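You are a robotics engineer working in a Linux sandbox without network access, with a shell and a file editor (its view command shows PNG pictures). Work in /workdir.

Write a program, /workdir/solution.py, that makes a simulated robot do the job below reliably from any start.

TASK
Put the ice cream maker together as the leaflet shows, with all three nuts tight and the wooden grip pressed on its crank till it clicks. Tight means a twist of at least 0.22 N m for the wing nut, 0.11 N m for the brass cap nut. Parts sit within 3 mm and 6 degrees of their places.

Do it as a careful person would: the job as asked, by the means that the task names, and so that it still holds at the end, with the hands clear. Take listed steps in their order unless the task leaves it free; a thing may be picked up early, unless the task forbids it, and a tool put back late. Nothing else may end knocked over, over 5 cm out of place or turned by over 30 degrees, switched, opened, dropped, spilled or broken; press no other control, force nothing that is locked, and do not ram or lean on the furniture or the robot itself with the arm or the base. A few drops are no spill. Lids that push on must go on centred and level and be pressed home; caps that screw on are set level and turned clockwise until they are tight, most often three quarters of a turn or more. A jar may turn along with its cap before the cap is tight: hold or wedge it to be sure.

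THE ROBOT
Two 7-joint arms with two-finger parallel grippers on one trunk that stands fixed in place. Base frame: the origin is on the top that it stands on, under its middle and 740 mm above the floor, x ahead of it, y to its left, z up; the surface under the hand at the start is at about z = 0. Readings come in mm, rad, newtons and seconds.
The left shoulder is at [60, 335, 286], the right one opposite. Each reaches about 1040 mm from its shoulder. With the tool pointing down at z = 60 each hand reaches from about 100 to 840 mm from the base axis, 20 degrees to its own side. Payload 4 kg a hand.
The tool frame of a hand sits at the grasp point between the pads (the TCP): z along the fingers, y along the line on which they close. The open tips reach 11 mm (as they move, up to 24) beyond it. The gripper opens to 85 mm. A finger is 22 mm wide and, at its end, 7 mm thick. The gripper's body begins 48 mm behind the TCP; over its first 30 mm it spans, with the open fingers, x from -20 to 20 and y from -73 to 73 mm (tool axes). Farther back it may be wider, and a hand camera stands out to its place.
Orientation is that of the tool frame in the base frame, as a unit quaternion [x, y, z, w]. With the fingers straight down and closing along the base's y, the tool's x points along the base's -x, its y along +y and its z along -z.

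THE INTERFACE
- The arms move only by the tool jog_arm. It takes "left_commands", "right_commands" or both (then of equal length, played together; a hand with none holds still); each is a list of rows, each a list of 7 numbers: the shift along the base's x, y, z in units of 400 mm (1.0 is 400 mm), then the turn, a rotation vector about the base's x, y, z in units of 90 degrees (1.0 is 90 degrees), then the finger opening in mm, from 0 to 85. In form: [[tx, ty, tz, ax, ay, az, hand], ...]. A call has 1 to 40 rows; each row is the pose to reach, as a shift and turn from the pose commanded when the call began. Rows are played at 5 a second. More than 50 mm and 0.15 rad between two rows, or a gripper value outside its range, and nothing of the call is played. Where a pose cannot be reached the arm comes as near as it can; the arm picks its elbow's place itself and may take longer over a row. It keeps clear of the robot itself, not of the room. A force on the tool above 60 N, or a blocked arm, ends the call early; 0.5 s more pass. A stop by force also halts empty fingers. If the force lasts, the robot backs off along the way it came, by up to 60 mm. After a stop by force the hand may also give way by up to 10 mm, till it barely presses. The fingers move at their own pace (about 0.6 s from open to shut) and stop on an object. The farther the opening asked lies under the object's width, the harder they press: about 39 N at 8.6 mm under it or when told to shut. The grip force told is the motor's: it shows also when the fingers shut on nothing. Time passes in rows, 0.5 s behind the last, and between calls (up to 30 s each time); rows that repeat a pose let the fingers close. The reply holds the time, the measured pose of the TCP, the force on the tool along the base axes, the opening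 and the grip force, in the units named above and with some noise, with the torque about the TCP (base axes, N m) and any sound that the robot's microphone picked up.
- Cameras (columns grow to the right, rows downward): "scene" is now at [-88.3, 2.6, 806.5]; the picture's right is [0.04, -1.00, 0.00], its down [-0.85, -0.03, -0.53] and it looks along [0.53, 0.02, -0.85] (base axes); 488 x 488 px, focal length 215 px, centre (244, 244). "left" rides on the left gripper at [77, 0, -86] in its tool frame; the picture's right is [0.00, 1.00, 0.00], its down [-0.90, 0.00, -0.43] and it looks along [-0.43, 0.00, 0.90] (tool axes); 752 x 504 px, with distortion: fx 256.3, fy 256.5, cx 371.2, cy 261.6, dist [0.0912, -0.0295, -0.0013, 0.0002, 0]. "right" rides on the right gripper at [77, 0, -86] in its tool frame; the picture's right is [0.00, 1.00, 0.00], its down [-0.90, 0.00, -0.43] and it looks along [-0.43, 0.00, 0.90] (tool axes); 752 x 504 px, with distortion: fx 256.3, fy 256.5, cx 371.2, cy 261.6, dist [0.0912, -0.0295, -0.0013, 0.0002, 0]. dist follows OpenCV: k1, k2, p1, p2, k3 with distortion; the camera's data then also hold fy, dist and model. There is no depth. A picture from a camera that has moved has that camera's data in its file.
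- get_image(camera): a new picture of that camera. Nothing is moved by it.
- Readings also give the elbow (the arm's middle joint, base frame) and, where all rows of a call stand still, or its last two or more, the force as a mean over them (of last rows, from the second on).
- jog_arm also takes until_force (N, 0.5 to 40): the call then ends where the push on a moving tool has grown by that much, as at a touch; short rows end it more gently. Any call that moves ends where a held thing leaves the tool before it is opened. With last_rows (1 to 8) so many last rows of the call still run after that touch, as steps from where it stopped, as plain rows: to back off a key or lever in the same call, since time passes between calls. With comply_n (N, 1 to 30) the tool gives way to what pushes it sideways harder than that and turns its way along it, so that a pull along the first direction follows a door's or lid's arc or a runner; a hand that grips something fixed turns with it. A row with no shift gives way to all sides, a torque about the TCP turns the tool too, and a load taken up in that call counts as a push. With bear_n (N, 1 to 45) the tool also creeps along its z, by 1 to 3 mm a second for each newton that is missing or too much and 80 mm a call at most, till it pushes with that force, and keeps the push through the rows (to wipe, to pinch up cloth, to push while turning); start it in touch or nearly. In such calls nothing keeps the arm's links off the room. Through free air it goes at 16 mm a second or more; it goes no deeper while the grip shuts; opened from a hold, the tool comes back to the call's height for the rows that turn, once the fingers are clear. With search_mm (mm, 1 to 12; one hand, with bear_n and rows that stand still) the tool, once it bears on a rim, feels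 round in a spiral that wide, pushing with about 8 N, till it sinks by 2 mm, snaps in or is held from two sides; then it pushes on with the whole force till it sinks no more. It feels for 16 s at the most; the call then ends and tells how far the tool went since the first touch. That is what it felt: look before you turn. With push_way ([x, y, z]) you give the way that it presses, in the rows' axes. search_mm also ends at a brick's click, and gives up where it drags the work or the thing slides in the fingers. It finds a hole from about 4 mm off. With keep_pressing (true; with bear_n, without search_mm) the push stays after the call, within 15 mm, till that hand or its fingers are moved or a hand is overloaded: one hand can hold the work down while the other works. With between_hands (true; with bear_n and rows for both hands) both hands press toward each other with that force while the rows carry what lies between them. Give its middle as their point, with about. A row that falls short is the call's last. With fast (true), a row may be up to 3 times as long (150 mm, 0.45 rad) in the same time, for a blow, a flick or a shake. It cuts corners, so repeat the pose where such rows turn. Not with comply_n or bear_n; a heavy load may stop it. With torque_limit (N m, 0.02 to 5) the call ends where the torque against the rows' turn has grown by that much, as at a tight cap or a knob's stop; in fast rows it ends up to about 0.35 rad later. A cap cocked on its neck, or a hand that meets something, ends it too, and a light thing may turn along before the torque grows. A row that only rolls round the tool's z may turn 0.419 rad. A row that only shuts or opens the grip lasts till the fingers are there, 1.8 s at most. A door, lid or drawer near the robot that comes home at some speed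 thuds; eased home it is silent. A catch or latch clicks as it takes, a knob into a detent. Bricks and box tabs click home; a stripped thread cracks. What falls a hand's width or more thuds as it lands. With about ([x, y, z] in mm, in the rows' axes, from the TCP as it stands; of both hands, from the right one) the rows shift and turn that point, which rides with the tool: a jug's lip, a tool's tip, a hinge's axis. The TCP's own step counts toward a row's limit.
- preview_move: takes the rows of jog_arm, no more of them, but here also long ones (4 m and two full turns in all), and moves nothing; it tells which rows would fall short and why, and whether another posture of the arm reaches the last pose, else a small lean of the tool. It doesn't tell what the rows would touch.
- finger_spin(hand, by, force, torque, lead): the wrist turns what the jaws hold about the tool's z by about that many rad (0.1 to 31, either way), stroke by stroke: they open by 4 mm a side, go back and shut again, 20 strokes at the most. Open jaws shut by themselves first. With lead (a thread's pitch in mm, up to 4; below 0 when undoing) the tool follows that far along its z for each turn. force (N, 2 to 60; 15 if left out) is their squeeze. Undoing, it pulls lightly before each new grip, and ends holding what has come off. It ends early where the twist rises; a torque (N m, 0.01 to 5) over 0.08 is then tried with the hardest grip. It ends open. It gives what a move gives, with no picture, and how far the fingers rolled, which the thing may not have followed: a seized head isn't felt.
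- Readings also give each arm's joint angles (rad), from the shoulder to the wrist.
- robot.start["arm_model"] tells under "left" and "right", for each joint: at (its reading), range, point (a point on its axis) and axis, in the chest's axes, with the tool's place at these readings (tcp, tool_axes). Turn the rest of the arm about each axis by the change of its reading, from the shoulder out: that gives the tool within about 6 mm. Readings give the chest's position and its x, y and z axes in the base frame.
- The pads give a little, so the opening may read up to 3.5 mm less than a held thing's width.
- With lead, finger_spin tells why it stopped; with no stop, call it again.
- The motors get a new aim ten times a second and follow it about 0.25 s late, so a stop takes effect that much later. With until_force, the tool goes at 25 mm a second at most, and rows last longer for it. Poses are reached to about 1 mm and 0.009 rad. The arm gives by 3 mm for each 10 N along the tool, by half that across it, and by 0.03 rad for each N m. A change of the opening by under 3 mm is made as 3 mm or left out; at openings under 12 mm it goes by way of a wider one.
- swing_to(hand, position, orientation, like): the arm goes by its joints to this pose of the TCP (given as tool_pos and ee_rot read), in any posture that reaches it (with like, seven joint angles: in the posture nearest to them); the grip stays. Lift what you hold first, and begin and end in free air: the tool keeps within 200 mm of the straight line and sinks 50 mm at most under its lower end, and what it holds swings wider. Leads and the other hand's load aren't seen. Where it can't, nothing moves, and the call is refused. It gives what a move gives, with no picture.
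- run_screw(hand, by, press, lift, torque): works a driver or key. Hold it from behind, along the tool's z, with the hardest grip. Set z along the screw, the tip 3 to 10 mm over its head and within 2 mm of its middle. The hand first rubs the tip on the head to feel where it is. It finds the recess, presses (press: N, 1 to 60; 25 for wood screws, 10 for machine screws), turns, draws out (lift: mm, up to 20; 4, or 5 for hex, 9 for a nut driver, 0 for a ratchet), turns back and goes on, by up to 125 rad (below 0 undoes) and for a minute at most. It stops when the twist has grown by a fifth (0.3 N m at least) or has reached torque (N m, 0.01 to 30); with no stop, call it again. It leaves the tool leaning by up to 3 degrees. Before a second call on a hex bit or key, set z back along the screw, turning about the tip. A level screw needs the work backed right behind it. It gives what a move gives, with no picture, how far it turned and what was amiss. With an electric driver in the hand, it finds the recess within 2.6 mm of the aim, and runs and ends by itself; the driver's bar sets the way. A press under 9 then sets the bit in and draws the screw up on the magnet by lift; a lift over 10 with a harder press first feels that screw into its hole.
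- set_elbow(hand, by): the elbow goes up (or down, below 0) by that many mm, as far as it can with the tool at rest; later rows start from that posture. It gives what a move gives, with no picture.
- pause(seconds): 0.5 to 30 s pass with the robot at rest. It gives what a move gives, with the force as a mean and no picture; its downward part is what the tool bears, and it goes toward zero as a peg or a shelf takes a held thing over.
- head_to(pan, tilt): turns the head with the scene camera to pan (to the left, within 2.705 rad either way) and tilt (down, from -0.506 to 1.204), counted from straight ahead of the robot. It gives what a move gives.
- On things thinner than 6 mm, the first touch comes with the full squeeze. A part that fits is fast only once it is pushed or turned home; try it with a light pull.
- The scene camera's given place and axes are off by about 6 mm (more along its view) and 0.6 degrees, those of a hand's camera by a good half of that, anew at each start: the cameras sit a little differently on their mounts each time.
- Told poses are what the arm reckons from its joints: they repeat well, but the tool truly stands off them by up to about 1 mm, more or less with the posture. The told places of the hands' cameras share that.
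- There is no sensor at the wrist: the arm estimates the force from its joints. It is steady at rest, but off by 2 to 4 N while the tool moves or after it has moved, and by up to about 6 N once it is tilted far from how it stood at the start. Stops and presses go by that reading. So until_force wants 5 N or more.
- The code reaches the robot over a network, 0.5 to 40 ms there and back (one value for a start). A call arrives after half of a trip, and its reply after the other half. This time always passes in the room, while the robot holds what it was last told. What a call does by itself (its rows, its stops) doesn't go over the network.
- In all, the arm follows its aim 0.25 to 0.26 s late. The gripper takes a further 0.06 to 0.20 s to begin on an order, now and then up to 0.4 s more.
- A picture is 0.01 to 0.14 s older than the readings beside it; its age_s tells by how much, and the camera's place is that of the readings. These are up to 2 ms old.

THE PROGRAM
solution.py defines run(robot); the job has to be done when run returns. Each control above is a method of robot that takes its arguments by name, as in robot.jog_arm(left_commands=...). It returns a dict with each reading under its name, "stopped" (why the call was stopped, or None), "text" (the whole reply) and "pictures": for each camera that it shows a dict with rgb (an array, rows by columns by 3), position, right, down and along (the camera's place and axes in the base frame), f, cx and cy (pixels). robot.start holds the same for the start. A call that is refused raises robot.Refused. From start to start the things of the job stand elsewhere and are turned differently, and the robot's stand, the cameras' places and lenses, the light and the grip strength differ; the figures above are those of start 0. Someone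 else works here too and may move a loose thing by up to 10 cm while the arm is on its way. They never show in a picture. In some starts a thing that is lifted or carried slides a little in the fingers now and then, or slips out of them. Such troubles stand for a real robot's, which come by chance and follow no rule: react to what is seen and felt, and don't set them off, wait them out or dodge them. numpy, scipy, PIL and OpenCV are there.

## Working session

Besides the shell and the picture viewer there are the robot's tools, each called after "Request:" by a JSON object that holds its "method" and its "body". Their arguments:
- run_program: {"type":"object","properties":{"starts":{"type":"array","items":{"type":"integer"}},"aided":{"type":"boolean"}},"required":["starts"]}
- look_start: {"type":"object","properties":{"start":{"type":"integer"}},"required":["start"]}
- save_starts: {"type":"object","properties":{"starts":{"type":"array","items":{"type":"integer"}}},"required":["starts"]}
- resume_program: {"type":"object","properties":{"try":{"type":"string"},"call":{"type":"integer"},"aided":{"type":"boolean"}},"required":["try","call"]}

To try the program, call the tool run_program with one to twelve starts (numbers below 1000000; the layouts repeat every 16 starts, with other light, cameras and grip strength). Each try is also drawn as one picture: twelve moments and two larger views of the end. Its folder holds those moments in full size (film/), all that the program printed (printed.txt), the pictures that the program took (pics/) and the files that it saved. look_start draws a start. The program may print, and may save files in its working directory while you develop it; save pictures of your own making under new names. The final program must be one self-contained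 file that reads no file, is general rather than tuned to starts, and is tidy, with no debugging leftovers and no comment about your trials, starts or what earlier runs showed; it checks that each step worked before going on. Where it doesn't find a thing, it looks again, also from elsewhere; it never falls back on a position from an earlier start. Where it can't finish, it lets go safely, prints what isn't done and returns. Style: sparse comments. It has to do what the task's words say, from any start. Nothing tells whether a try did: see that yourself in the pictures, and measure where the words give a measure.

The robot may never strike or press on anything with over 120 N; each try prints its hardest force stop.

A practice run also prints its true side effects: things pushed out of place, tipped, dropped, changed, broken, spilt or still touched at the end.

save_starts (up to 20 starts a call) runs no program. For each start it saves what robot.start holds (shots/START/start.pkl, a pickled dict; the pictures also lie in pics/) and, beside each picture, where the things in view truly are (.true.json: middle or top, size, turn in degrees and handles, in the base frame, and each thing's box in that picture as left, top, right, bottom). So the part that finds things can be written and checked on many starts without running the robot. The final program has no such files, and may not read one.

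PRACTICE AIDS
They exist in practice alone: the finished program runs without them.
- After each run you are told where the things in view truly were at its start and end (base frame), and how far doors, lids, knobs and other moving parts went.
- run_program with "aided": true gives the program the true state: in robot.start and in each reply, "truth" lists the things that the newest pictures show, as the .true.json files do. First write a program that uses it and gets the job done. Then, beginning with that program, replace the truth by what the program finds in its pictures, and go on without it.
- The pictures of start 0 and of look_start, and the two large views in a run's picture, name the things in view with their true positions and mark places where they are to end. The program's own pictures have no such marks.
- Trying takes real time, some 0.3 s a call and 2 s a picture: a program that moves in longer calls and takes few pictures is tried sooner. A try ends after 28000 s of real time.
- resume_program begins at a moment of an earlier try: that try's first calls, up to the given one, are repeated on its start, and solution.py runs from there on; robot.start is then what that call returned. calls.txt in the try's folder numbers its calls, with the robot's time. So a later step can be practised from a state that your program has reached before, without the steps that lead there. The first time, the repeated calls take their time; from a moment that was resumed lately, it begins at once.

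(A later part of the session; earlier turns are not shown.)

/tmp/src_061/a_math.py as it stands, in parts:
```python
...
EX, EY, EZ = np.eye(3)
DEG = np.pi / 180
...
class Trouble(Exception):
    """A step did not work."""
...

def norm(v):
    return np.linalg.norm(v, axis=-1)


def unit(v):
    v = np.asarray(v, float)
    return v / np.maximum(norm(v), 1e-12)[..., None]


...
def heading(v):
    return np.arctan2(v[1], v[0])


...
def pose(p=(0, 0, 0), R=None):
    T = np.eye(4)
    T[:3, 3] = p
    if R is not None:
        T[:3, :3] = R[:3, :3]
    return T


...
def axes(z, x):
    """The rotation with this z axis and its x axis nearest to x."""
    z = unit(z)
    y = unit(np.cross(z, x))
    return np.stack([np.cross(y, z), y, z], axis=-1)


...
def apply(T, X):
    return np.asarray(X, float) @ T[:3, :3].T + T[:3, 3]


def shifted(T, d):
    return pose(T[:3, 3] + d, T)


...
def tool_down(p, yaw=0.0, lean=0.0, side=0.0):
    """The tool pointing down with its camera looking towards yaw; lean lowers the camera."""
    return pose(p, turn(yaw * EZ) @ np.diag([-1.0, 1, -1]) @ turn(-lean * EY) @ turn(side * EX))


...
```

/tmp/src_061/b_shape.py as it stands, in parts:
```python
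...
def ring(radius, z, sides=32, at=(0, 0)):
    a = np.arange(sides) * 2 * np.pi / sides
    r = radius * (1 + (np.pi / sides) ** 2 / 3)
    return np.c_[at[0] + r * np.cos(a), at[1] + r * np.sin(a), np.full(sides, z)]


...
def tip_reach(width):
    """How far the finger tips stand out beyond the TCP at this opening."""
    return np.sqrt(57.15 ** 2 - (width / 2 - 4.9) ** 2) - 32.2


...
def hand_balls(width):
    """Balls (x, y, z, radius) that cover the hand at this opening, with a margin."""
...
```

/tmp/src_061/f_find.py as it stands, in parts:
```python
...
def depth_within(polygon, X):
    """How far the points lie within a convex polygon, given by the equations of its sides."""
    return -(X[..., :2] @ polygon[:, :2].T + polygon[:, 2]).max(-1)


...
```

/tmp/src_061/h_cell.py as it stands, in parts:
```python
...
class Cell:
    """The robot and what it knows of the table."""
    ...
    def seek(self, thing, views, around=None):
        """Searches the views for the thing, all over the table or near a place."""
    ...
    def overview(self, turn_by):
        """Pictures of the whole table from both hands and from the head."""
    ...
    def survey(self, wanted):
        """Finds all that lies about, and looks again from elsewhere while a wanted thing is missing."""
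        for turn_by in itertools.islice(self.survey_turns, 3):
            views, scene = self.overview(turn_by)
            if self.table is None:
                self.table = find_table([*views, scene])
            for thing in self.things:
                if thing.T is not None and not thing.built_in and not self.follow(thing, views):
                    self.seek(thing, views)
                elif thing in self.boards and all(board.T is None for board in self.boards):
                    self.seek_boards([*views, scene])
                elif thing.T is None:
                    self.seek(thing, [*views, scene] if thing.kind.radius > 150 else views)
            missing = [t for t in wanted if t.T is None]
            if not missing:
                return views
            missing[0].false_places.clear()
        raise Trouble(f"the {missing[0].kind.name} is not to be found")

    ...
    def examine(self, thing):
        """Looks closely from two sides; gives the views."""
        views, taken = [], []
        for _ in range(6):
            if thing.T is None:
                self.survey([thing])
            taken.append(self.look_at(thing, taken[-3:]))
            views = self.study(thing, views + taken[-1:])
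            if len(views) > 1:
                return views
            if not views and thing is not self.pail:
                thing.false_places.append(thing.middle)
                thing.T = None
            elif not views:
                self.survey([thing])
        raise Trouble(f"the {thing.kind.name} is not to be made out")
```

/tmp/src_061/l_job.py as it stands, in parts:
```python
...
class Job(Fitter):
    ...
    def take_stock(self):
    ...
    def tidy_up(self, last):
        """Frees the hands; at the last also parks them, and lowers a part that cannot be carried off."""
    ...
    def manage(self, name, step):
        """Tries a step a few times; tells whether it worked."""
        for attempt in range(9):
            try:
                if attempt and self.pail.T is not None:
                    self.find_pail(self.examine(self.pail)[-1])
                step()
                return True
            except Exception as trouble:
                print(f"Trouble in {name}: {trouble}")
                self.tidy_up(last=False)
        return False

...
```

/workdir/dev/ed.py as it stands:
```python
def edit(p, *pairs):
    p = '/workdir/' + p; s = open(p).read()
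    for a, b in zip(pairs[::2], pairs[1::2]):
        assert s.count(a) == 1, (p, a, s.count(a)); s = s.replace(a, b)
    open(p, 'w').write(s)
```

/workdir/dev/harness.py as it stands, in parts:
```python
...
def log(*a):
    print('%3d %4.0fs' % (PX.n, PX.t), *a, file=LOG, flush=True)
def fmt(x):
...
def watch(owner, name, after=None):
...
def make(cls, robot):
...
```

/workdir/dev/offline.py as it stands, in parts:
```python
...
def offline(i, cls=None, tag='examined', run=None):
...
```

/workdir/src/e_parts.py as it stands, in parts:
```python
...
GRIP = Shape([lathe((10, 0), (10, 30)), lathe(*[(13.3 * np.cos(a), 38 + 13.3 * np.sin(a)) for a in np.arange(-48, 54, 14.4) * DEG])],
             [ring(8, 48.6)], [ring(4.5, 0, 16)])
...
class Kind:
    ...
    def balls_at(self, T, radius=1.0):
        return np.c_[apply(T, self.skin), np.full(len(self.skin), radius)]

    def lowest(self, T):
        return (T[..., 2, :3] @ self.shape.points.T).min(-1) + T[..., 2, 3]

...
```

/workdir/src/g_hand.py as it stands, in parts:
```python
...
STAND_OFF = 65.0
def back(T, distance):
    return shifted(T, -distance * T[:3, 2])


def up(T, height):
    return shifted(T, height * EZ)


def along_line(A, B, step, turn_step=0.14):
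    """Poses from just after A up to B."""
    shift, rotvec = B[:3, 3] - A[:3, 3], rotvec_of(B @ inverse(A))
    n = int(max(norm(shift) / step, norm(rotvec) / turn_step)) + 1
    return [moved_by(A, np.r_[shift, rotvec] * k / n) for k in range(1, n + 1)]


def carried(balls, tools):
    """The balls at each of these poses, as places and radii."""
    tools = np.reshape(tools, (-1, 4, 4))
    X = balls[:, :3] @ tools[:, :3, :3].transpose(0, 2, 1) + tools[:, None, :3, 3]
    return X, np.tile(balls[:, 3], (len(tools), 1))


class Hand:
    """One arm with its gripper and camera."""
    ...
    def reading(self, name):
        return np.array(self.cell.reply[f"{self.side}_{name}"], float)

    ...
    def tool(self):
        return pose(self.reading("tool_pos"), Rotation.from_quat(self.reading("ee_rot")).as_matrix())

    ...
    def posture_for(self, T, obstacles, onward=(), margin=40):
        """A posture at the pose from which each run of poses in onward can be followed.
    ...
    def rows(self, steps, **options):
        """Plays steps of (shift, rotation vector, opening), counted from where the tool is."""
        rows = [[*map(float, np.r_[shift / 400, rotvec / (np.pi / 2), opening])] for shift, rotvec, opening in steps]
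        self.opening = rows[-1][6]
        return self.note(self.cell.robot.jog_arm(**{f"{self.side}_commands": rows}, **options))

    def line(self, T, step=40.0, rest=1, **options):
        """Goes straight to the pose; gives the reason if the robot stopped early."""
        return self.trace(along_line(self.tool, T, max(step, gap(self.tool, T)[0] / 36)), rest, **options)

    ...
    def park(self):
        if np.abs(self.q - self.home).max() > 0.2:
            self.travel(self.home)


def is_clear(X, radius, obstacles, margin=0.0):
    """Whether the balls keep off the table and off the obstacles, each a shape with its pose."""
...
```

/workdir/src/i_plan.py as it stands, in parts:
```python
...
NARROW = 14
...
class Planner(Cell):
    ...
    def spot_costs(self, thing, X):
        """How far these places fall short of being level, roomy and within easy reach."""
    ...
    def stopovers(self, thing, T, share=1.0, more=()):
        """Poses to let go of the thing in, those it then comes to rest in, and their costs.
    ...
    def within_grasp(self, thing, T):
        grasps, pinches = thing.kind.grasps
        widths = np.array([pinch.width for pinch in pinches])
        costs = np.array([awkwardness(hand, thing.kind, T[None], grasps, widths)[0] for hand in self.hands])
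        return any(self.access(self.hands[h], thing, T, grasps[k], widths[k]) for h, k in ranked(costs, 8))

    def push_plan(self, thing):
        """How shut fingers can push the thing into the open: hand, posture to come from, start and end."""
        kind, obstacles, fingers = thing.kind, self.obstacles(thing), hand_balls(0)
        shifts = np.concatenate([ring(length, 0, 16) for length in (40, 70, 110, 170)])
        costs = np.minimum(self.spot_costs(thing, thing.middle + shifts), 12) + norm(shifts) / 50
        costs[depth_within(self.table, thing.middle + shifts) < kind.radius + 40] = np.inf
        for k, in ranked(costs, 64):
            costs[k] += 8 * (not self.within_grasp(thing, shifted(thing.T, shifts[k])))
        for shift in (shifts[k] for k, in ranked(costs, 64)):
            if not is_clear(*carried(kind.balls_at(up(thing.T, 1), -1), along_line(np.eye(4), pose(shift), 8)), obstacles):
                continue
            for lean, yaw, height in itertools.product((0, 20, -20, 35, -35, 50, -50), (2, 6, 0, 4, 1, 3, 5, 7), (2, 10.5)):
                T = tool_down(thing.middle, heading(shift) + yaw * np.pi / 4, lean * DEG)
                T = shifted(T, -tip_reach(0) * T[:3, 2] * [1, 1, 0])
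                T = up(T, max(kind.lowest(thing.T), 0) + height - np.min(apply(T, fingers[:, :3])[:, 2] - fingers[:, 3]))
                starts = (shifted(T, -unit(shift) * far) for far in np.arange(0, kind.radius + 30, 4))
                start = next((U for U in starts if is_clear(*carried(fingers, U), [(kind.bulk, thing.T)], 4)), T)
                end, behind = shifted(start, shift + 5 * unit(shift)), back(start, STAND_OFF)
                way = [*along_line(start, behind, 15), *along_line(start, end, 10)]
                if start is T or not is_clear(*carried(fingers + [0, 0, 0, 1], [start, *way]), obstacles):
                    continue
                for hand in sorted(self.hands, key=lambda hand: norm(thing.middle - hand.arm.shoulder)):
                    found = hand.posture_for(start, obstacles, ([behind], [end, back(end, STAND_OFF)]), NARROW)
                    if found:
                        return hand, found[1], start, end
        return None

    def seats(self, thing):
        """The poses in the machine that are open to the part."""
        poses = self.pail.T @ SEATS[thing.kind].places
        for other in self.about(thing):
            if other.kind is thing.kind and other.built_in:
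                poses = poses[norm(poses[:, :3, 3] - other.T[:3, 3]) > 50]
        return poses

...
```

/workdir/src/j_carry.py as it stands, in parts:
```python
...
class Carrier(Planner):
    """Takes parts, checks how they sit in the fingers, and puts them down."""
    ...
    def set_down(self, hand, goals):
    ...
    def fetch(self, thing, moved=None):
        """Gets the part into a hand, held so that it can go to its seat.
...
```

View /tmp/m.png

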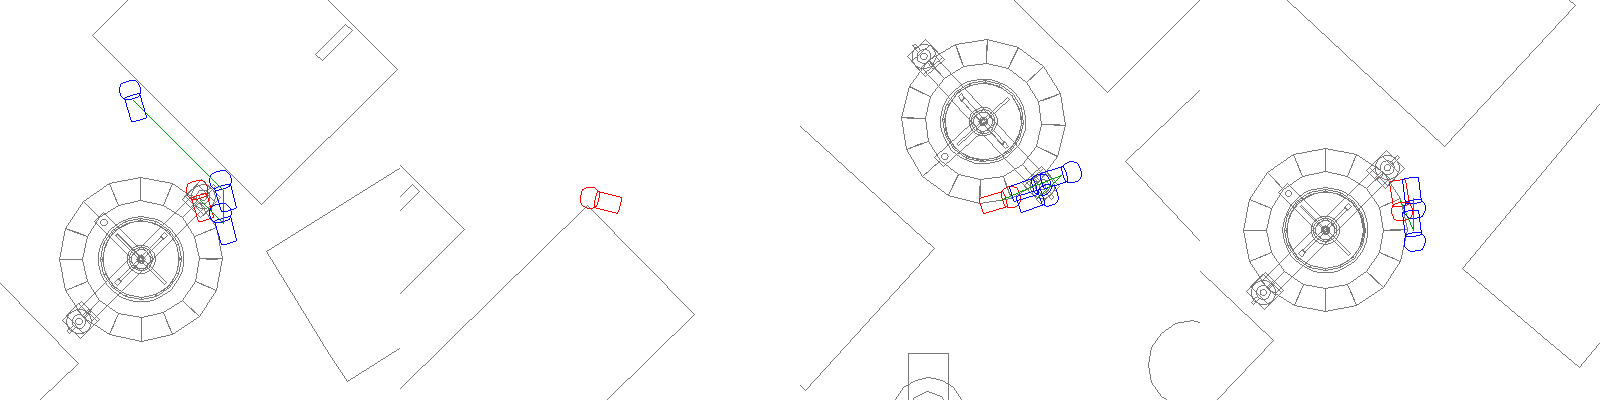

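```bash
cd /workdir && cat > /tmp/e.py <<'E'
exec(open('dev/ed.py').read())
s = open('src/i_plan.py').read()
a = s.index('    def push_plan(self'); b = s.index('    def seats(self')
s = s[:a] + '''    def pushes(self, thing):
        """Shifts for which the thing has a free run, those that bring it best into the open first."""
        kind, obstacles = thing.kind, self.obstacles(thing)
        body = kind.balls_at(up(thing.T, 1), -1)
        shifts = np.array([shift for length in (30, 55, 85, 120, 170) for shift in ring(length, 0, 24)
                           if depth_within(self.table, thing.middle + shift) > kind.radius + 40
                           and is_clear(*carried(body, along_line(np.eye(4), pose(shift), 8)), obstacles)]).reshape(-1, 3)
        X = thing.middle + shifts
        tall = np.concatenate([apply(T, skin) for shape, T in obstacles for skin in shape.skins])
        room = cKDTree(tall[(tall[:, 2] > 25) & (tall[:, 2] < 250), :2]).query(X[:, :2])[0] - kind.radius
        costs = np.minimum(self.spot_costs(thing, X), 6) + norm(shifts) / 50 + np.maximum(50 - room, 0) / 5
        return shifts[np.argsort(costs + [8 * (not self.within_grasp(thing, shifted(thing.T, shift))) for shift in shifts])]

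    def push_plan(self, thing):
        """How shut fingers can push the thing into the open: hand, posture to come from, start and end."""
        kind, obstacles, fingers = thing.kind, self.obstacles(thing), hand_balls(0)
        for shift, lean, yaw, height in itertools.product(
                self.pushes(thing), (0, 20, -20, 35, -35, 50, -50), (2, 6, 0, 4, 1, 3, 5, 7), (2, 10.5)):
            T = tool_down(thing.middle, heading(shift) + yaw * np.pi / 4, lean * DEG)
            T = shifted(T, -tip_reach(0) * T[:3, 2] * [1, 1, 0])
            T = up(T, max(kind.lowest(thing.T), 0) + height - np.min(apply(T, fingers[:, :3])[:, 2] - fingers[:, 3]))
            starts = (shifted(T, -unit(shift) * far) for far in np.arange(0, kind.radius + 30, 4))
            start = next((U for U in starts if is_clear(*carried(fingers, U), [(kind.bulk, thing.T)], 4)), T)
            if start is T or not is_clear(*carried(fingers + [0, 0, 0, 1], start), obstacles):
                continue
            end, behind = shifted(start, shift + 5 * unit(shift)), back(start, STAND_OFF)
            way = [*along_line(start, behind, 15), *along_line(start, end, 10)]
            if is_clear(*carried(fingers + [0, 0, 0, 1], way), obstacles):
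                for hand in sorted(self.hands, key=lambda hand: norm(thing.middle - hand.arm.shoulder)):
                    found = hand.posture_for(start, obstacles, ([behind], [end, back(end, STAND_OFF)]), NARROW)
                    if found:
                        return hand, found[1], start, end
        return None

''' + s[b:]
open('src/i_plan.py', 'w').write(s)
E
python3 /tmp/e.py && python3 - <<'E'
exec(open('/workdir/dev/offline.py').read())
c = offline(214, Job, 's8', '/workdir/runs/061_start214')
g = c.grip; z = unit(np.array([-0.298,0.95,0.088])); g.T = pose([488.3,-85.7,10], axes(z, EZ))
pickle.dump([(x.T, x.built_in) for x in c.things], open('/tmp/near_22_10_488.pkl','wb'))
E
python3 dev/tcase.py /tmp/near_*.pkl
```

```text
/tmp/near_16_10_421.pkl  r[109.  63.] l35 plan 12.8 6s
/tmp/near_22_10_488.pkl  r[ 63. 109.] l35 plan 7.1 7s
/tmp/near_22_10_675.pkl  none 7s
/tmp/near_28_10_266.pkl  l[-23.  87.] l35 plan 12.3 15s
/tmp/near_31_10_419.pkl  r[-78. -45.] l35 r[-58. -16.] l35 plan 8.7 19s
```

View /tmp/m.png

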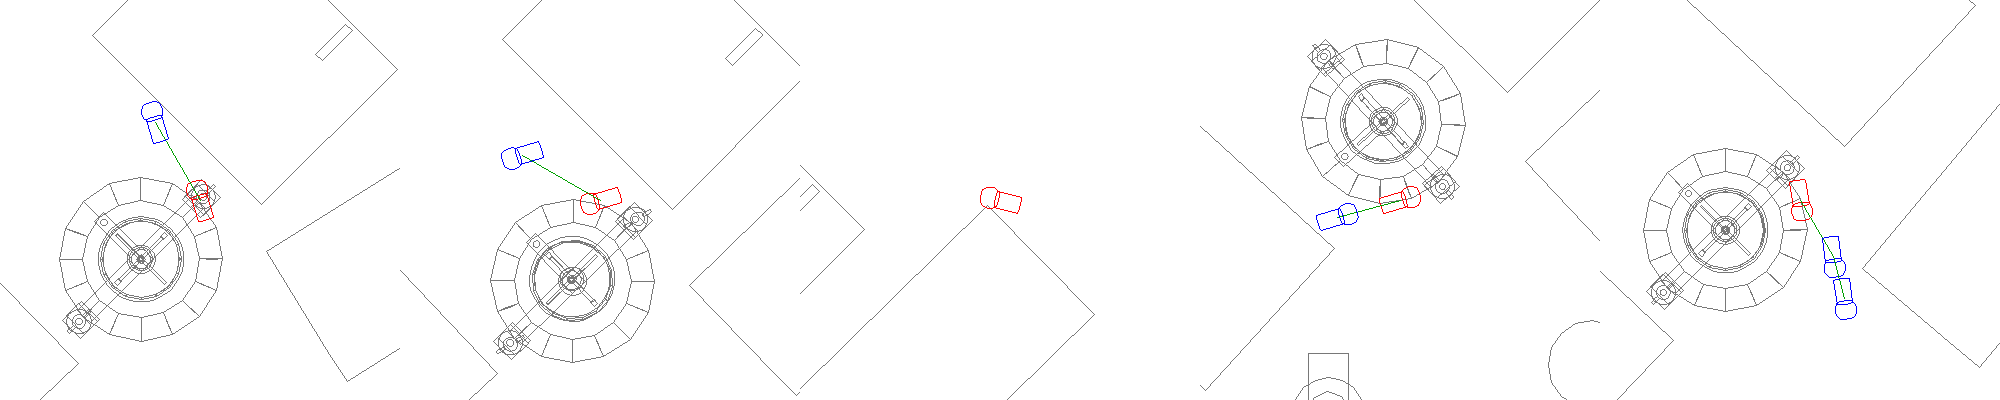

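```bash
cd /workdir && sed -n 1,26p src/a_math.py && cat > /tmp/e.py <<'E'
exec(open('dev/ed.py').read())
edit('src/h_cell.py', '''raise Trouble(f"the {missing[0].kind.name} is not to be found")''', '''raise Lost(f"the {missing[0].kind.name} is not to be found")''',
'''raise Trouble(f"the {thing.kind.name} is not to be made out")''', '''raise Lost(f"the {thing.kind.name} is not to be made out")''')
edit('src/a_math.py', '''

def norm(v):''', '''

class Lost(Trouble):
    """A search of the whole table was in vain."""


def norm(v):''')
edit('src/l_job.py', '''        for attempt in range(9):
            try:
                if attempt and self.pail.T is not None:
''', '''        failures = 0
        while failures < 10:
            try:
                if failures and self.pail.T is not None:
''', '''                print(f"Trouble in {name}: {trouble}")
''', '''                print(f"Trouble in {name}: {trouble}")
                failures += 4 if isinstance(trouble, Lost) else 1
''')
E
python3 /tmp/e.py && cat > dev/exp.py <<'E'

GENTLE = False
_note = Hand.note
def where(tag):
    seen = [t for t in PX.get_image(camera='scene')['truth'] if t['name'] == 'crank grip']
    log('   GRIP', tag, [(t['centre'], t['yaw'], t['tilt']) for t in seen])
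    return seen
def note(h, reply):
    s = _note(h, reply)
    if s and 'left the tool' in s and h.held is not None:
        log('   SLIP', 'gentle' if GENTLE else 'full', 'part', fmt(h.part), 'tool z', h.tool[:3, 2].round(2).tolist())
        where('0'); time.sleep(0.4); where('0.4'); time.sleep(0.6); where('1'); time.sleep(3); where('4')
        h.rows([(0 * EZ, 0 * EZ, 0)] * 3)
    return s
Hand.note = note
_lift = Carrier.lift
def lift(c, h, way):
    if GENTLE: h.rows([(0 * EZ, 0 * EZ, h.pinch.width - 3)] * 3); log('   gentle', h.width, h.reading('grasp_force'))
    return _lift(c, h, way)
Carrier.lift = lift
watch(Hand, 'glides')
def run(robot):
    global GENTLE
    c = make(Job, robot); c.take_stock(); g = c.grip; lost = 0
    for n in range(11):
        GENTLE = (n + int(START['left_tool_pos'][0])) % 2 == 1; log('=====', n, GENTLE)
        try:
            h = c.fetch(g); g.failed_grasps.clear()
            if n >= 9:
                T = shifted(up(h.tool, 170), np.r_[np.minimum(depth_within(c.table, h.tool[:3, 3]) - 280, 0) * np.array([.7, .7]), 0])
                h.line(T); log('   DROP', fmt(h.part)); h.rows([(0 * EZ, 0 * EZ, 45)] * 2); where('0'); time.sleep(0.6); where('0.6'); time.sleep(3); where('4'); h.held = None
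            else:
                poses, _, costs = list(c.stopovers(g, h.part))[-1]
                c.set_down(h, poses[np.argsort(costs)])
        except Lost as e: log('!!!!! LOST'); break
        except Trouble as e: log('!!!!! TROUBLE', e); c.tidy_up(False)
        except Exception: log('!!!!! CRASH', traceback.format_exc()[-900:]); c.tidy_up(False)
        if g.T is None:
            for h in c.hands: h.park()
            seen = where('parked')
            if seen and seen[0]['centre'][2] < -50 or 'thud' in c.sounds[4:] and not seen: log('!!!!! FLOOR'); break
            c.sounds = ''
    log('END')
Cell.survey_turns = None
_survey = Cell.survey
def survey(c, wanted):
    if wanted == [c.grip]:
        views, scene = c.overview(next(c.survey_turns))
        if not c.seek(c.grip, views): raise Lost('')
        return views
    return _survey(c, wanted)
Cell.survey = survey
E
python3 dev/mk.py dev/exp.py; python3 - <<'E'
exec(open('/workdir/dev/offline.py').read())
c = offline(214, Job, 's8', '/workdir/runs/061_start214'); c.grip.T = pose([381,-28,10])
print(c.pushes(c.grip))
E
```

```text
"""Puts the ice cream maker together: can, dasher, lid, frame, wing nuts, crank, cap nut, grip.

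Lengths are mm and angles rad. A pose is a 4 x 4 matrix in the base frame.
"""
import functools
import itertools
from typing import NamedTuple

import cv2
import numpy as np
from scipy.ndimage import map_coordinates
from scipy.optimize import least_squares
from scipy.spatial import ConvexHull, cKDTree
from scipy.spatial.transform import Rotation

EX, EY, EZ = np.eye(3)
DEG = np.pi / 180
HANDS = ("left", "right")


class Trouble(Exception):
    """A step did not work."""


# ---------------------------------------------------------------- poses

[]
```

Request:
{"method": "run_program", "body": {"starts": [212,213,214,196,201,223], "aided": true}}

```text
start 212: the program ran to its end; ended at 1101 s after 570 calls; force stops 0; side effects: none; picture: runs/062_start212/film.png
truly, at the start (base frame, mm): ice cream pail middle [265.0, -101.0, 104.0], turned -135.0 degrees; cream can middle [104.0, 156.0, 81.0], turned 143.0 degrees; dasher middle [74.0, 75.0, 36.0], turned -109.0 degrees; can lid middle [482.0, -261.0, 21.0], turned 93.0 degrees; cross frame middle [676.0, -249.0, 29.0], turned -134.0 degrees; crank arm middle [574.0, -166.0, 26.0], turned 131.0 degrees; wing nut middle [495.0, 147.0, 8.0], turned -106.0 degrees; wing nut middle [539.0, 37.0, 8.0], turned 132.0 degrees; brass cap nut middle [562.0, -73.0, 18.0], turned 166.0 degrees; crank grip middle [488.0, -43.0, 12.0], turned -89.0 degrees; ice cream maker leaflet middle [376.0, -482.0, 133.0], turned 135.0 degrees; ice cream parts board middle [592.0, -205.0, 9.0], turned 131.0 degrees; ice cream parts board middle [209.0, 180.0, 9.0], turned 135.0 degrees
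truly, at the end (base frame, mm): ice cream pail middle [265.0, -101.0, 104.0], turned -135.0 degrees; cream can middle [104.0, 156.0, 81.0], turned 143.0 degrees; dasher middle [74.0, 75.0, 36.0], turned -109.0 degrees; can lid middle [482.0, -261.0, 21.0], turned 93.0 degrees; cross frame middle [676.0, -249.0, 29.0], turned -134.0 degrees; crank arm middle [574.0, -166.0, 26.0], turned 131.0 degrees; wing nut middle [495.0, 147.0, 8.0], turned -106.0 degrees; wing nut middle [539.0, 37.0, 8.0], turned 132.0 degrees; brass cap nut middle [562.0, -73.0, 18.0], turned 166.0 degrees; crank grip middle [396.0, -132.0, 25.0], turned -152.0 degrees; ice cream maker leaflet middle [376.0, -482.0, 133.0], turned 135.0 degrees

start 213: the program ran to its end; ended at 855 s after 440 calls; force stops 0; side effects: none; picture: runs/062_start213/film.png
truly, at the start (base frame, mm): ice cream pail middle [393.0, -19.0, 104.0], turned 132.0 degrees; cream can middle [266.0, 172.0, 81.0], turned -97.0 degrees; dasher middle [129.0, 398.0, 32.0], turned -127.0 degrees; can lid middle [569.0, -152.0, 21.0], turned 135.0 degrees; cross frame middle [775.0, -180.0, 27.0], turned -116.0 degrees; crank arm middle [640.0, -93.0, 26.0], turned 135.0 degrees; wing nut middle [480.0, 208.0, 8.0], turned -100.0 degrees; wing nut middle [606.0, 109.0, 8.0], turned 94.0 degrees; brass cap nut middle [504.0, 163.0, 10.0], turned 131.0 degrees; crank grip middle [796.0, -16.0, 12.0], turned -65.0 degrees; ice cream parts board middle [291.0, 259.0, 9.0], turned 136.0 degrees; ice cream maker leaflet middle [437.0, -397.0, 133.0], turned 129.0 degrees; ice cream parts board middle [661.0, -131.0, 9.0], turned 135.0 degrees
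truly, at the end (base frame, mm): ice cream pail middle [393.0, -19.0, 104.0], turned 132.0 degrees; cream can middle [266.0, 172.0, 81.0], turned -97.0 degrees; dasher middle [129.0, 398.0, 32.0], turned -127.0 degrees; can lid middle [569.0, -152.0, 21.0], turned 135.0 degrees; cross frame middle [775.0, -180.0, 27.0], turned -116.0 degrees; crank arm middle [640.0, -93.0, 26.0], turned 135.0 degrees; wing nut middle [480.0, 208.0, 8.0], turned -100.0 degrees; wing nut middle [606.0, 109.0, 8.0], turned 94.0 degrees; brass cap nut middle [504.0, 163.0, 10.0], turned 131.0 degrees; crank grip middle [586.0, -346.0, 12.0], turned 130.0 degrees; ice cream maker leaflet middle [437.0, -397.0, 133.0], turned 129.0 degrees
truly, parts that move: toaster cancel button slides from 0 (shut) to 2 (open) mm: -0 at the start, -0 to -0 on the way, -0 at the end; toaster browning dial turns from 0 (shut) to 250 (open) degrees: 100 at the start, 100 to 100 on the way, 100 at the end

start 214: the program ran to its end; ended at 1035 s after 515 calls; force stops 0; side effects: none; picture: runs/062_start214/film.png
truly, at the start (base frame, mm): ice cream pail middle [382.0, -28.0, 104.0], turned 135.0 degrees; cream can middle [233.0, 154.0, 81.0], turned -92.0 degrees; dasher middle [424.0, 121.0, 32.0], turned 120.0 degrees; can lid middle [569.0, -152.0, 21.0], turned 135.0 degrees; cross frame middle [722.0, -192.0, 29.0], turned -135.0 degrees; crank arm middle [640.0, -93.0, 26.0], turned 135.0 degrees; wing nut middle [814.0, -173.0, 8.0], turned 46.0 degrees; wing nut middle [679.0, 74.0, 8.0], turned -155.0 degrees; brass cap nut middle [748.0, -317.0, 10.0], turned 19.0 degrees; crank grip middle [616.0, 95.0, 12.0], turned 26.0 degrees; ice cream maker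 leaflet middle [453.0, -393.0, 133.0], turned 134.0 degrees; ice cream parts board middle [292.0, 257.0, 9.0], turned 133.0 degrees
truly, at the end (base frame, mm): ice cream pail middle [382.0, -28.0, 104.0], turned 135.0 degrees; cream can middle [233.0, 154.0, 81.0], turned -92.0 degrees; dasher middle [424.0, 121.0, 32.0], turned 120.0 degrees; can lid middle [569.0, -152.0, 21.0], turned 135.0 degrees; cross frame middle [722.0, -192.0, 29.0], turned -135.0 degrees; crank arm middle [640.0, -93.0, 26.0], turned 135.0 degrees; wing nut middle [814.0, -173.0, 8.0], turned 46.0 degrees; wing nut middle [679.0, 74.0, 8.0], turned -155.0 degrees; brass cap nut middle [748.0, -317.0, 10.0], turned 19.0 degrees; crank grip middle [201.0, -150.0, 25.0], turned 168.0 degrees; ice cream maker leaflet middle [453.0, -393.0, 133.0], turned 134.0 degrees
Trouble in freeing the left hand: the grip slipped out of the fingers

start 196: the program ran to its end; ended at 1355 s after 633 calls; force stops 0; side effects: none; picture: runs/062_start196/film.png
truly, at the start (base frame, mm): ice cream pail middle [265.0, -101.0, 104.0], turned -135.0 degrees; cream can middle [104.0, 156.0, 81.0], turned 143.0 degrees; dasher middle [74.0, 75.0, 36.0], turned -109.0 degrees; can lid middle [482.0, -261.0, 21.0], turned 93.0 degrees; cross frame middle [676.0, -249.0, 29.0], turned -134.0 degrees; crank arm middle [574.0, -166.0, 26.0], turned 131.0 degrees; wing nut middle [495.0, 147.0, 8.0], turned -106.0 degrees; wing nut middle [539.0, 37.0, 8.0], turned 132.0 degrees; brass cap nut middle [562.0, -73.0, 18.0], turned 166.0 degrees; crank grip middle [488.0, -43.0, 12.0], turned -89.0 degrees; ice cream maker leaflet middle [376.0, -483.0, 133.0], turned 135.0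 degrees; ice cream parts board middle [592.0, -205.0, 9.0], turned 131.0 degrees; ice cream parts board middle [209.0, 180.0, 9.0], turned 135.0 degrees
truly, at the end (base frame, mm): 
Trouble in freeing the left hand: the left hand did not get there (stopped in row 5 (left hand): the held thing left the tool; the commanded pose is now the measured one)
Trouble in freeing the left hand: the grip slipped out of the fingers
Trouble in freeing the left hand: the left hand did not get there (stopped in row 10 (left hand): the held thing left the tool; the commanded pose is now the measured one)
Trouble in freeing the left hand: the grip slipped out of the fingers

start 201: the program ran to its end; ended at 952 s after 496 calls; force stops 0; side effects: none; picture: runs/062_start201/film.png
truly, at the start (base frame, mm): ice cream pail middle [382.0, -28.0, 104.0], turned 135.0 degrees; cream can middle [187.0, 113.0, 79.0], turned 126.0 degrees; dasher middle [158.0, 283.0, 36.0], turned 122.0 degrees; can lid middle [536.0, -192.0, 21.0], turned -132.0 degrees; cross frame middle [722.0, -192.0, 29.0], turned -135.0 degrees; crank arm middle [655.0, -82.0, 26.0], turned -159.0 degrees; wing nut middle [577.0, 111.0, 8.0], turned 28.0 degrees; wing nut middle [794.0, -211.0, 8.0], turned -102.0 degrees; brass cap nut middle [559.0, 56.0, 10.0], turned -126.0 degrees; crank grip middle [798.0, -49.0, 17.0], turned 30.0 degrees; ice cream parts board middle [661.0, -131.0, 9.0], turned 135.0 degrees; ice cream maker leaflet middle [437.0, -412.0, 133.0], turned 140.0 degrees; ice cream parts board middle [279.0, 251.0, 9.0], turned 135.0 degrees
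truly, at the end (base frame, mm): ice cream pail middle [382.0, -28.0, 104.0], turned 135.0 degrees; cream can middle [187.0, 113.0, 79.0], turned 126.0 degrees; dasher middle [158.0, 283.0, 36.0], turned 122.0 degrees; can lid middle [536.0, -192.0, 21.0], turned -132.0 degrees; cross frame middle [722.0, -192.0, 29.0], turned -135.0 degrees; crank arm middle [655.0, -82.0, 26.0], turned -159.0 degrees; wing nut middle [577.0, 111.0, 8.0], turned 28.0 degrees; wing nut middle [794.0, -211.0, 8.0], turned -102.0 degrees; brass cap nut middle [559.0, 56.0, 10.0], turned -126.0 degrees; crank grip middle [577.0, -368.0, 12.0], turned 120.0 degrees; ice cream maker leaflet middle [437.0, -412.0, 133.0], turned 140.0 degrees
truly, parts that move: toaster cancel button slides from 0 (shut) to 2 (open) mm: -0 at the start, -0 to -0 on the way, -0 at the end; toaster browning dial turns from 0 (shut) to 250 (open) degrees: 100 at the start, 100 to 100 on the way, 100 at the end

start 223: the program ran to its end; ended at 1098 s after 531 calls; force stops 0; side effects: none; picture: runs/062_start223/film.png
truly, at the start (base frame, mm): ice cream pail middle [382.0, -99.0, 104.0], turned 135.0 degrees; cream can middle [157.0, 2.0, 77.0], turned 65.0 degrees; dasher middle [435.0, 27.0, 32.0], turned 36.0 degrees; can lid middle [585.0, -245.0, 21.0], turned 137.0 degrees; cross frame middle [787.0, -259.0, 29.0], turned 34.0 degrees; crank arm middle [695.0, -158.0, 26.0], turned -154.0 degrees; wing nut middle [551.0, 67.0, 8.0], turned 145.0 degrees; wing nut middle [637.0, -314.0, 16.0], turned -141.0 degrees; brass cap nut middle [472.0, 67.0, 10.0], turned -126.0 degrees; crank grip middle [558.0, -17.0, 12.0], turned 142.0 degrees; ice cream parts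 board middle [259.0, 158.0, 9.0], turned 137.0 degrees
truly, at the end (base frame, mm): ice cream pail middle [382.0, -99.0, 104.0], turned 135.0 degrees; cream can middle [157.0, 2.0, 77.0], turned 65.0 degrees; dasher middle [435.0, 27.0, 32.0], turned 36.0 degrees; can lid middle [585.0, -245.0, 21.0], turned 137.0 degrees; cross frame middle [787.0, -259.0, 29.0], turned 34.0 degrees; crank arm middle [695.0, -158.0, 26.0], turned -154.0 degrees; wing nut middle [551.0, 67.0, 8.0], turned 145.0 degrees; wing nut middle [637.0, -314.0, 16.0], turned -141.0 degrees; brass cap nut middle [472.0, 67.0, 10.0], turned -126.0 degrees; crank grip middle [546.0, -435.0, 25.0], turned -94.0 degrees; ice cream maker leaflet middle [432.0, -479.0, 133.0], turned 140.0 degrees
Trouble in freeing the right hand: the grip slipped out of the fingers
```

```bash
cd /workdir; for s in 212 213 214 196 201 223; do echo "## $s"; grep -E 'SLIP|GRIP|DROP|!!!!|END' runs/062_start$s/log.txt | sed -e 's/  */ /g; s/np.float64//g' | cut -c1-130; done; cat runs/062_*/log.txt | grep glides | awk '{print $5}' | sort | uniq -c
```

```text
## 212
 72 205s SLIP gentle part [428.2 -18.6 59.6] z[-0.932 -0.352 0.09 ] yaw -69.3 tool z [-0.23, -0.09, -0.97]
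 73 205s GRIP 0 [([442.0, 28.0, 12.0], 110.0, 86)]
 74 205s GRIP 0.4 [([437.0, 50.0, 12.0], -83.0, 86)]
 75 205s GRIP 1 [([438.0, 44.0, 12.0], -85.0, 86)]
 76 205s GRIP 4 [([438.0, 44.0, 12.0], -85.0, 86)]
 79 211s !!!!! TROUBLE the grip slipped out of the fingers
 84 225s GRIP parked [([438.0, 44.0, 12.0], -85.0, 86)]
200 511s !!!!! TROUBLE no way to bring the grip there
234 554s !!!!! TROUBLE no way to bring the grip there
269 618s !!!!! TROUBLE no way to bring the grip there
304 666s !!!!! TROUBLE no way to bring the grip there
337 709s !!!!! TROUBLE no way to bring the grip there
370 751s !!!!! TROUBLE no way to bring the grip there
402 792s !!!!! TROUBLE no way to bring the grip there
439 856s !!!!! TROUBLE no way to bring the grip there
472 898s DROP [ 384.3 -118.6 220.6] z[-0.02 0.012 1. ] yaw -1.3
474 899s GRIP 0 [([383.0, -118.0, 25.0], -81.0, 0)]
475 899s GRIP 0.6 [([383.0, -118.0, 25.0], -81.0, 0)]
476 899s GRIP 4 [([383.0, -118.0, 25.0], -81.0, 0)]
478 914s GRIP parked [([383.0, -118.0, 25.0], -81.0, 0)]
563 1086s DROP [ 396. -132.9 220.6] z[-0.003 0.014 1. ] yaw 105.5
565 1087s GRIP 0 [([396.0, -132.0, 25.0], -152.0, 0)]
566 1087s GRIP 0.6 [([396.0, -132.0, 25.0], -152.0, 0)]
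567 1087s GRIP 4 [([396.0, -132.0, 25.0], -152.0, 0)]
570 1101s GRIP parked [([396.0, -132.0, 25.0], -152.0, 0)]
570 1101s END
## 213
 99 256s !!!!! TROUBLE no way to bring the grip there
129 311s !!!!! TROUBLE no way to bring the grip there
160 361s !!!!! TROUBLE no way to bring the grip there
190 416s !!!!! TROUBLE no way to bring the grip there
221 463s !!!!! TROUBLE no way to bring the grip there
253 507s !!!!! TROUBLE no way to bring the grip there
284 559s !!!!! TROUBLE no way to bring the grip there
314 608s !!!!! TROUBLE no way to bring the grip there
347 661s !!!!! TROUBLE no way to bring the grip there
380 713s DROP [ 562.4 -358.5 220.8] z[-0.011 -0.002 1. ] yaw 0.8
382 714s GRIP 0 [([562.0, -358.0, 25.0], 116.0, 0)]
383 714s GRIP 0.6 [([562.0, -358.0, 25.0], 116.0, 0)]
384 714s GRIP 4 [([562.0, -358.0, 25.0], 116.0, 0)]
386 727s GRIP parked [([562.0, -358.0, 25.0], 116.0, 0)]
434 841s DROP [ 533.9 -388.6 219.8] z[-0.015 0.013 1. ] yaw -0.7
436 842s GRIP 0 [([584.0, -345.0, 12.0], 130.0, 85)]
437 842s GRIP 0.6 [([586.0, -346.0, 12.0], 130.0, 86)]
438 842s GRIP 4 [([586.0, -346.0, 12.0], 130.0, 86)]
440 855s GRIP parked [([586.0, -346.0, 12.0], 130.0, 86)]
440 855s END
## 214
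 97 261s !!!!! TROUBLE no way to bring the grip there
134 322s !!!!! TROUBLE no way to bring the grip there
168 376s !!!!! TROUBLE no way to bring the grip there
225 479s !!!!! TROUBLE no way to bring the grip there
260 536s !!!!! TROUBLE no way to bring the grip there
297 596s !!!!! TROUBLE no way to bring the grip there
330 645s !!!!! TROUBLE no way to bring the grip there
366 710s !!!!! TROUBLE no way to bring the grip there
401 773s !!!!! TROUBLE no way to bring the grip there
438 837s DROP [ 199.7 -151.1 220.2] z[ 0.014 -0.002 1. ] yaw 0.2
440 838s GRIP 0 [([166.0, -160.0, 21.0], 103.0, 90)]
441 838s GRIP 0.6 [([179.0, -163.0, 12.0], -56.0, 86)]
442 838s GRIP 4 [([179.0, -163.0, 12.0], -56.0, 86)]
445 847s GRIP parked [([179.0, -163.0, 12.0], -56.0, 86)]
502 1017s SLIP full part [ 200.1 -148.9 49.4] z[-0.003 -0.003 1. ] yaw 90.1 tool z [0.71, 0.0, -0.7]
503 1017s GRIP 0 [([201.0, -150.0, 25.0], 168.0, 0)]
504 1017s GRIP 0.4 [([201.0, -150.0, 25.0], 168.0, 0)]
505 1017s GRIP 1 [([201.0, -150.0, 25.0], 168.0, 0)]
506 1017s GRIP 4 [([201.0, -150.0, 25.0], 168.0, 0)]
507 1022s !!!!! TROUBLE the left hand did not get there (stopped in row 6 (left hand): the held thing left the tool; the commanded
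515 1035s GRIP parked [([201.0, -150.0, 25.0], 168.0, 0)]
515 1035s END
## 196
 92 250s !!!!! TROUBLE no way to bring the grip there
127 304s !!!!! TROUBLE no way to bring the grip there
162 370s !!!!! TROUBLE no way to bring the grip there
199 426s !!!!! TROUBLE no way to bring the grip there
203 431s SLIP gentle part [455.3 -59.9 49.6] z[ 0.003 -0.001 1. ] yaw 74.9 tool z [0.01, 0.01, -1.0]
204 431s GRIP 0 [([475.0, -26.0, 14.0], 165.0, 87)]
205 431s GRIP 0.4 [([474.0, -28.0, 12.0], 165.0, 86)]
206 431s GRIP 1 [([474.0, -28.0, 12.0], 165.0, 86)]
207 431s GRIP 4 [([474.0, -28.0, 12.0], 165.0, 86)]
215 446s GRIP parked [([474.0, -28.0, 12.0], 165.0, 86)]
296 644s !!!!! TROUBLE no way to bring the grip there
331 706s !!!!! TROUBLE no way to bring the grip there
366 767s !!!!! TROUBLE no way to bring the grip there
370 772s SLIP full part [454.6 -59.9 51. ] z[-0.002 -0.001 1. ] yaw 108.8 tool z [-0.01, -0.0, -1.0]
371 772s GRIP 0 [([454.0, -60.0, 25.0], 129.0, 0)]
372 772s GRIP 0.4 [([454.0, -60.0, 25.0], 129.0, 0)]
373 772s GRIP 1 [([454.0, -60.0, 25.0], 129.0, 0)]
374 772s GRIP 4 [([454.0, -60.0, 25.0], 129.0, 0)]
381 794s GRIP parked [([454.0, -60.0, 25.0], 129.0, 0)]
429 904s !!!!! TROUBLE no way to bring the grip there
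464 964s !!!!! TROUBLE no way to bring the grip there
500 1028s DROP [ 389.3 -124.5 219.9] z[-0.003 -0.014 1. ] yaw -0.9
502 1030s GRIP 0 [([471.0, -96.0, 25.0], 74.0, 176)]
503 1030s GRIP 0.6 [([469.0, -96.0, 25.0], 74.0, 180)]
504 1030s GRIP 4 [([469.0, -96.0, 25.0], 74.0, 180)]
507 1051s GRIP parked [([469.0, -96.0, 25.0], 74.0, 180)]
633 1355s !!!!! LOST
633 1355s END
## 201
 92 246s !!!!! TROUBLE no way to bring the grip there
127 301s !!!!! TROUBLE no way to bring the grip there
161 353s !!!!! TROUBLE no way to bring the grip there
195 413s !!!!! TROUBLE no way to bring the grip there
230 466s !!!!! TROUBLE no way to bring the grip there
264 518s !!!!! TROUBLE no way to bring the grip there
298 572s !!!!! TROUBLE no way to bring the grip there
332 629s !!!!! TROUBLE no way to bring the grip there
367 680s !!!!! TROUBLE no way to bring the grip there
400 728s DROP [ 533.4 -369. 219.2] z[0.014 0.019 1. ] yaw -0.5
402 729s GRIP 0 [([587.0, -329.0, 12.0], -145.0, 86)]
403 729s GRIP 0.6 [([587.0, -329.0, 12.0], -145.0, 86)]
404 729s GRIP 4 [([587.0, -329.0, 12.0], -145.0, 86)]
406 745s GRIP parked [([587.0, -329.0, 12.0], -145.0, 86)]
489 944s DROP [ 534.6 -399.1 220. ] z[ 0.005 -0.015 1. ] yaw -15.5
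491 945s GRIP 0 [([579.0, -365.0, 13.0], 137.0, 89)]
492 945s GRIP 0.6 [([577.0, -368.0, 12.0], 120.0, 86)]
493 945s GRIP 4 [([577.0, -368.0, 12.0], 120.0, 86)]
495 952s GRIP parked [([577.0, -368.0, 12.0], 120.0, 86)]
495 952s END
## 223
 61 171s SLIP gentle part [557.7 -50.2 242.9] z[ 0.492 -0.464 0.736] yaw 35.4 tool z [0.05, -0.35, -0.93]
 62 171s GRIP 0 [([565.0, -44.0, 25.0], 104.0, 39)]
 63 171s GRIP 0.4 [([541.0, -52.0, 12.0], 20.0, 86)]
 64 171s GRIP 1 [([541.0, -52.0, 12.0], 20.0, 86)]
 65 171s GRIP 4 [([541.0, -52.0, 12.0], 20.0, 86)]
 66 176s !!!!! TROUBLE the right arm did not get there (stopped (right hand): the held thing left the tool; the commanded pose is 
 71 192s GRIP parked [([541.0, -52.0, 12.0], 20.0, 86)]
157 420s !!!!! TROUBLE no way to bring the grip there
192 478s !!!!! TROUBLE no way to bring the grip there
227 533s !!!!! TROUBLE no way to bring the grip there
263 602s !!!!! TROUBLE no way to bring the grip there
297 661s !!!!! TROUBLE no way to bring the grip there
332 716s !!!!! TROUBLE no way to bring the grip there
367 782s !!!!! TROUBLE no way to bring the grip there
402 840s !!!!! TROUBLE no way to bring the grip there
438 896s DROP [ 498.7 -162.9 220.4] z[ 0.01 -0.002 1. ] yaw -0.3
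440 897s GRIP 0 [([498.0, -163.0, 25.0], 177.0, 0)]
441 897s GRIP 0.6 [([498.0, -163.0, 25.0], 177.0, 0)]
442 897s GRIP 4 [([498.0, -163.0, 25.0], 177.0, 0)]
444 904s GRIP parked [([498.0, -163.0, 25.0], 177.0, 0)]
524 1077s DROP [ 545.5 -434.3 220.4] z[ 0.017 -0.003 1. ] yaw 74.8
526 1078s GRIP 0 [([546.0, -435.0, 25.0], -94.0, 0)]
527 1078s GRIP 0.6 [([546.0, -435.0, 25.0], -94.0, 0)]
528 1078s GRIP 4 [([546.0, -435.0, 25.0], -94.0, 0)]
530 1098s GRIP parked [([546.0, -435.0, 25.0], -94.0, 0)]
530 1098s END
      9 False
     12 True
```

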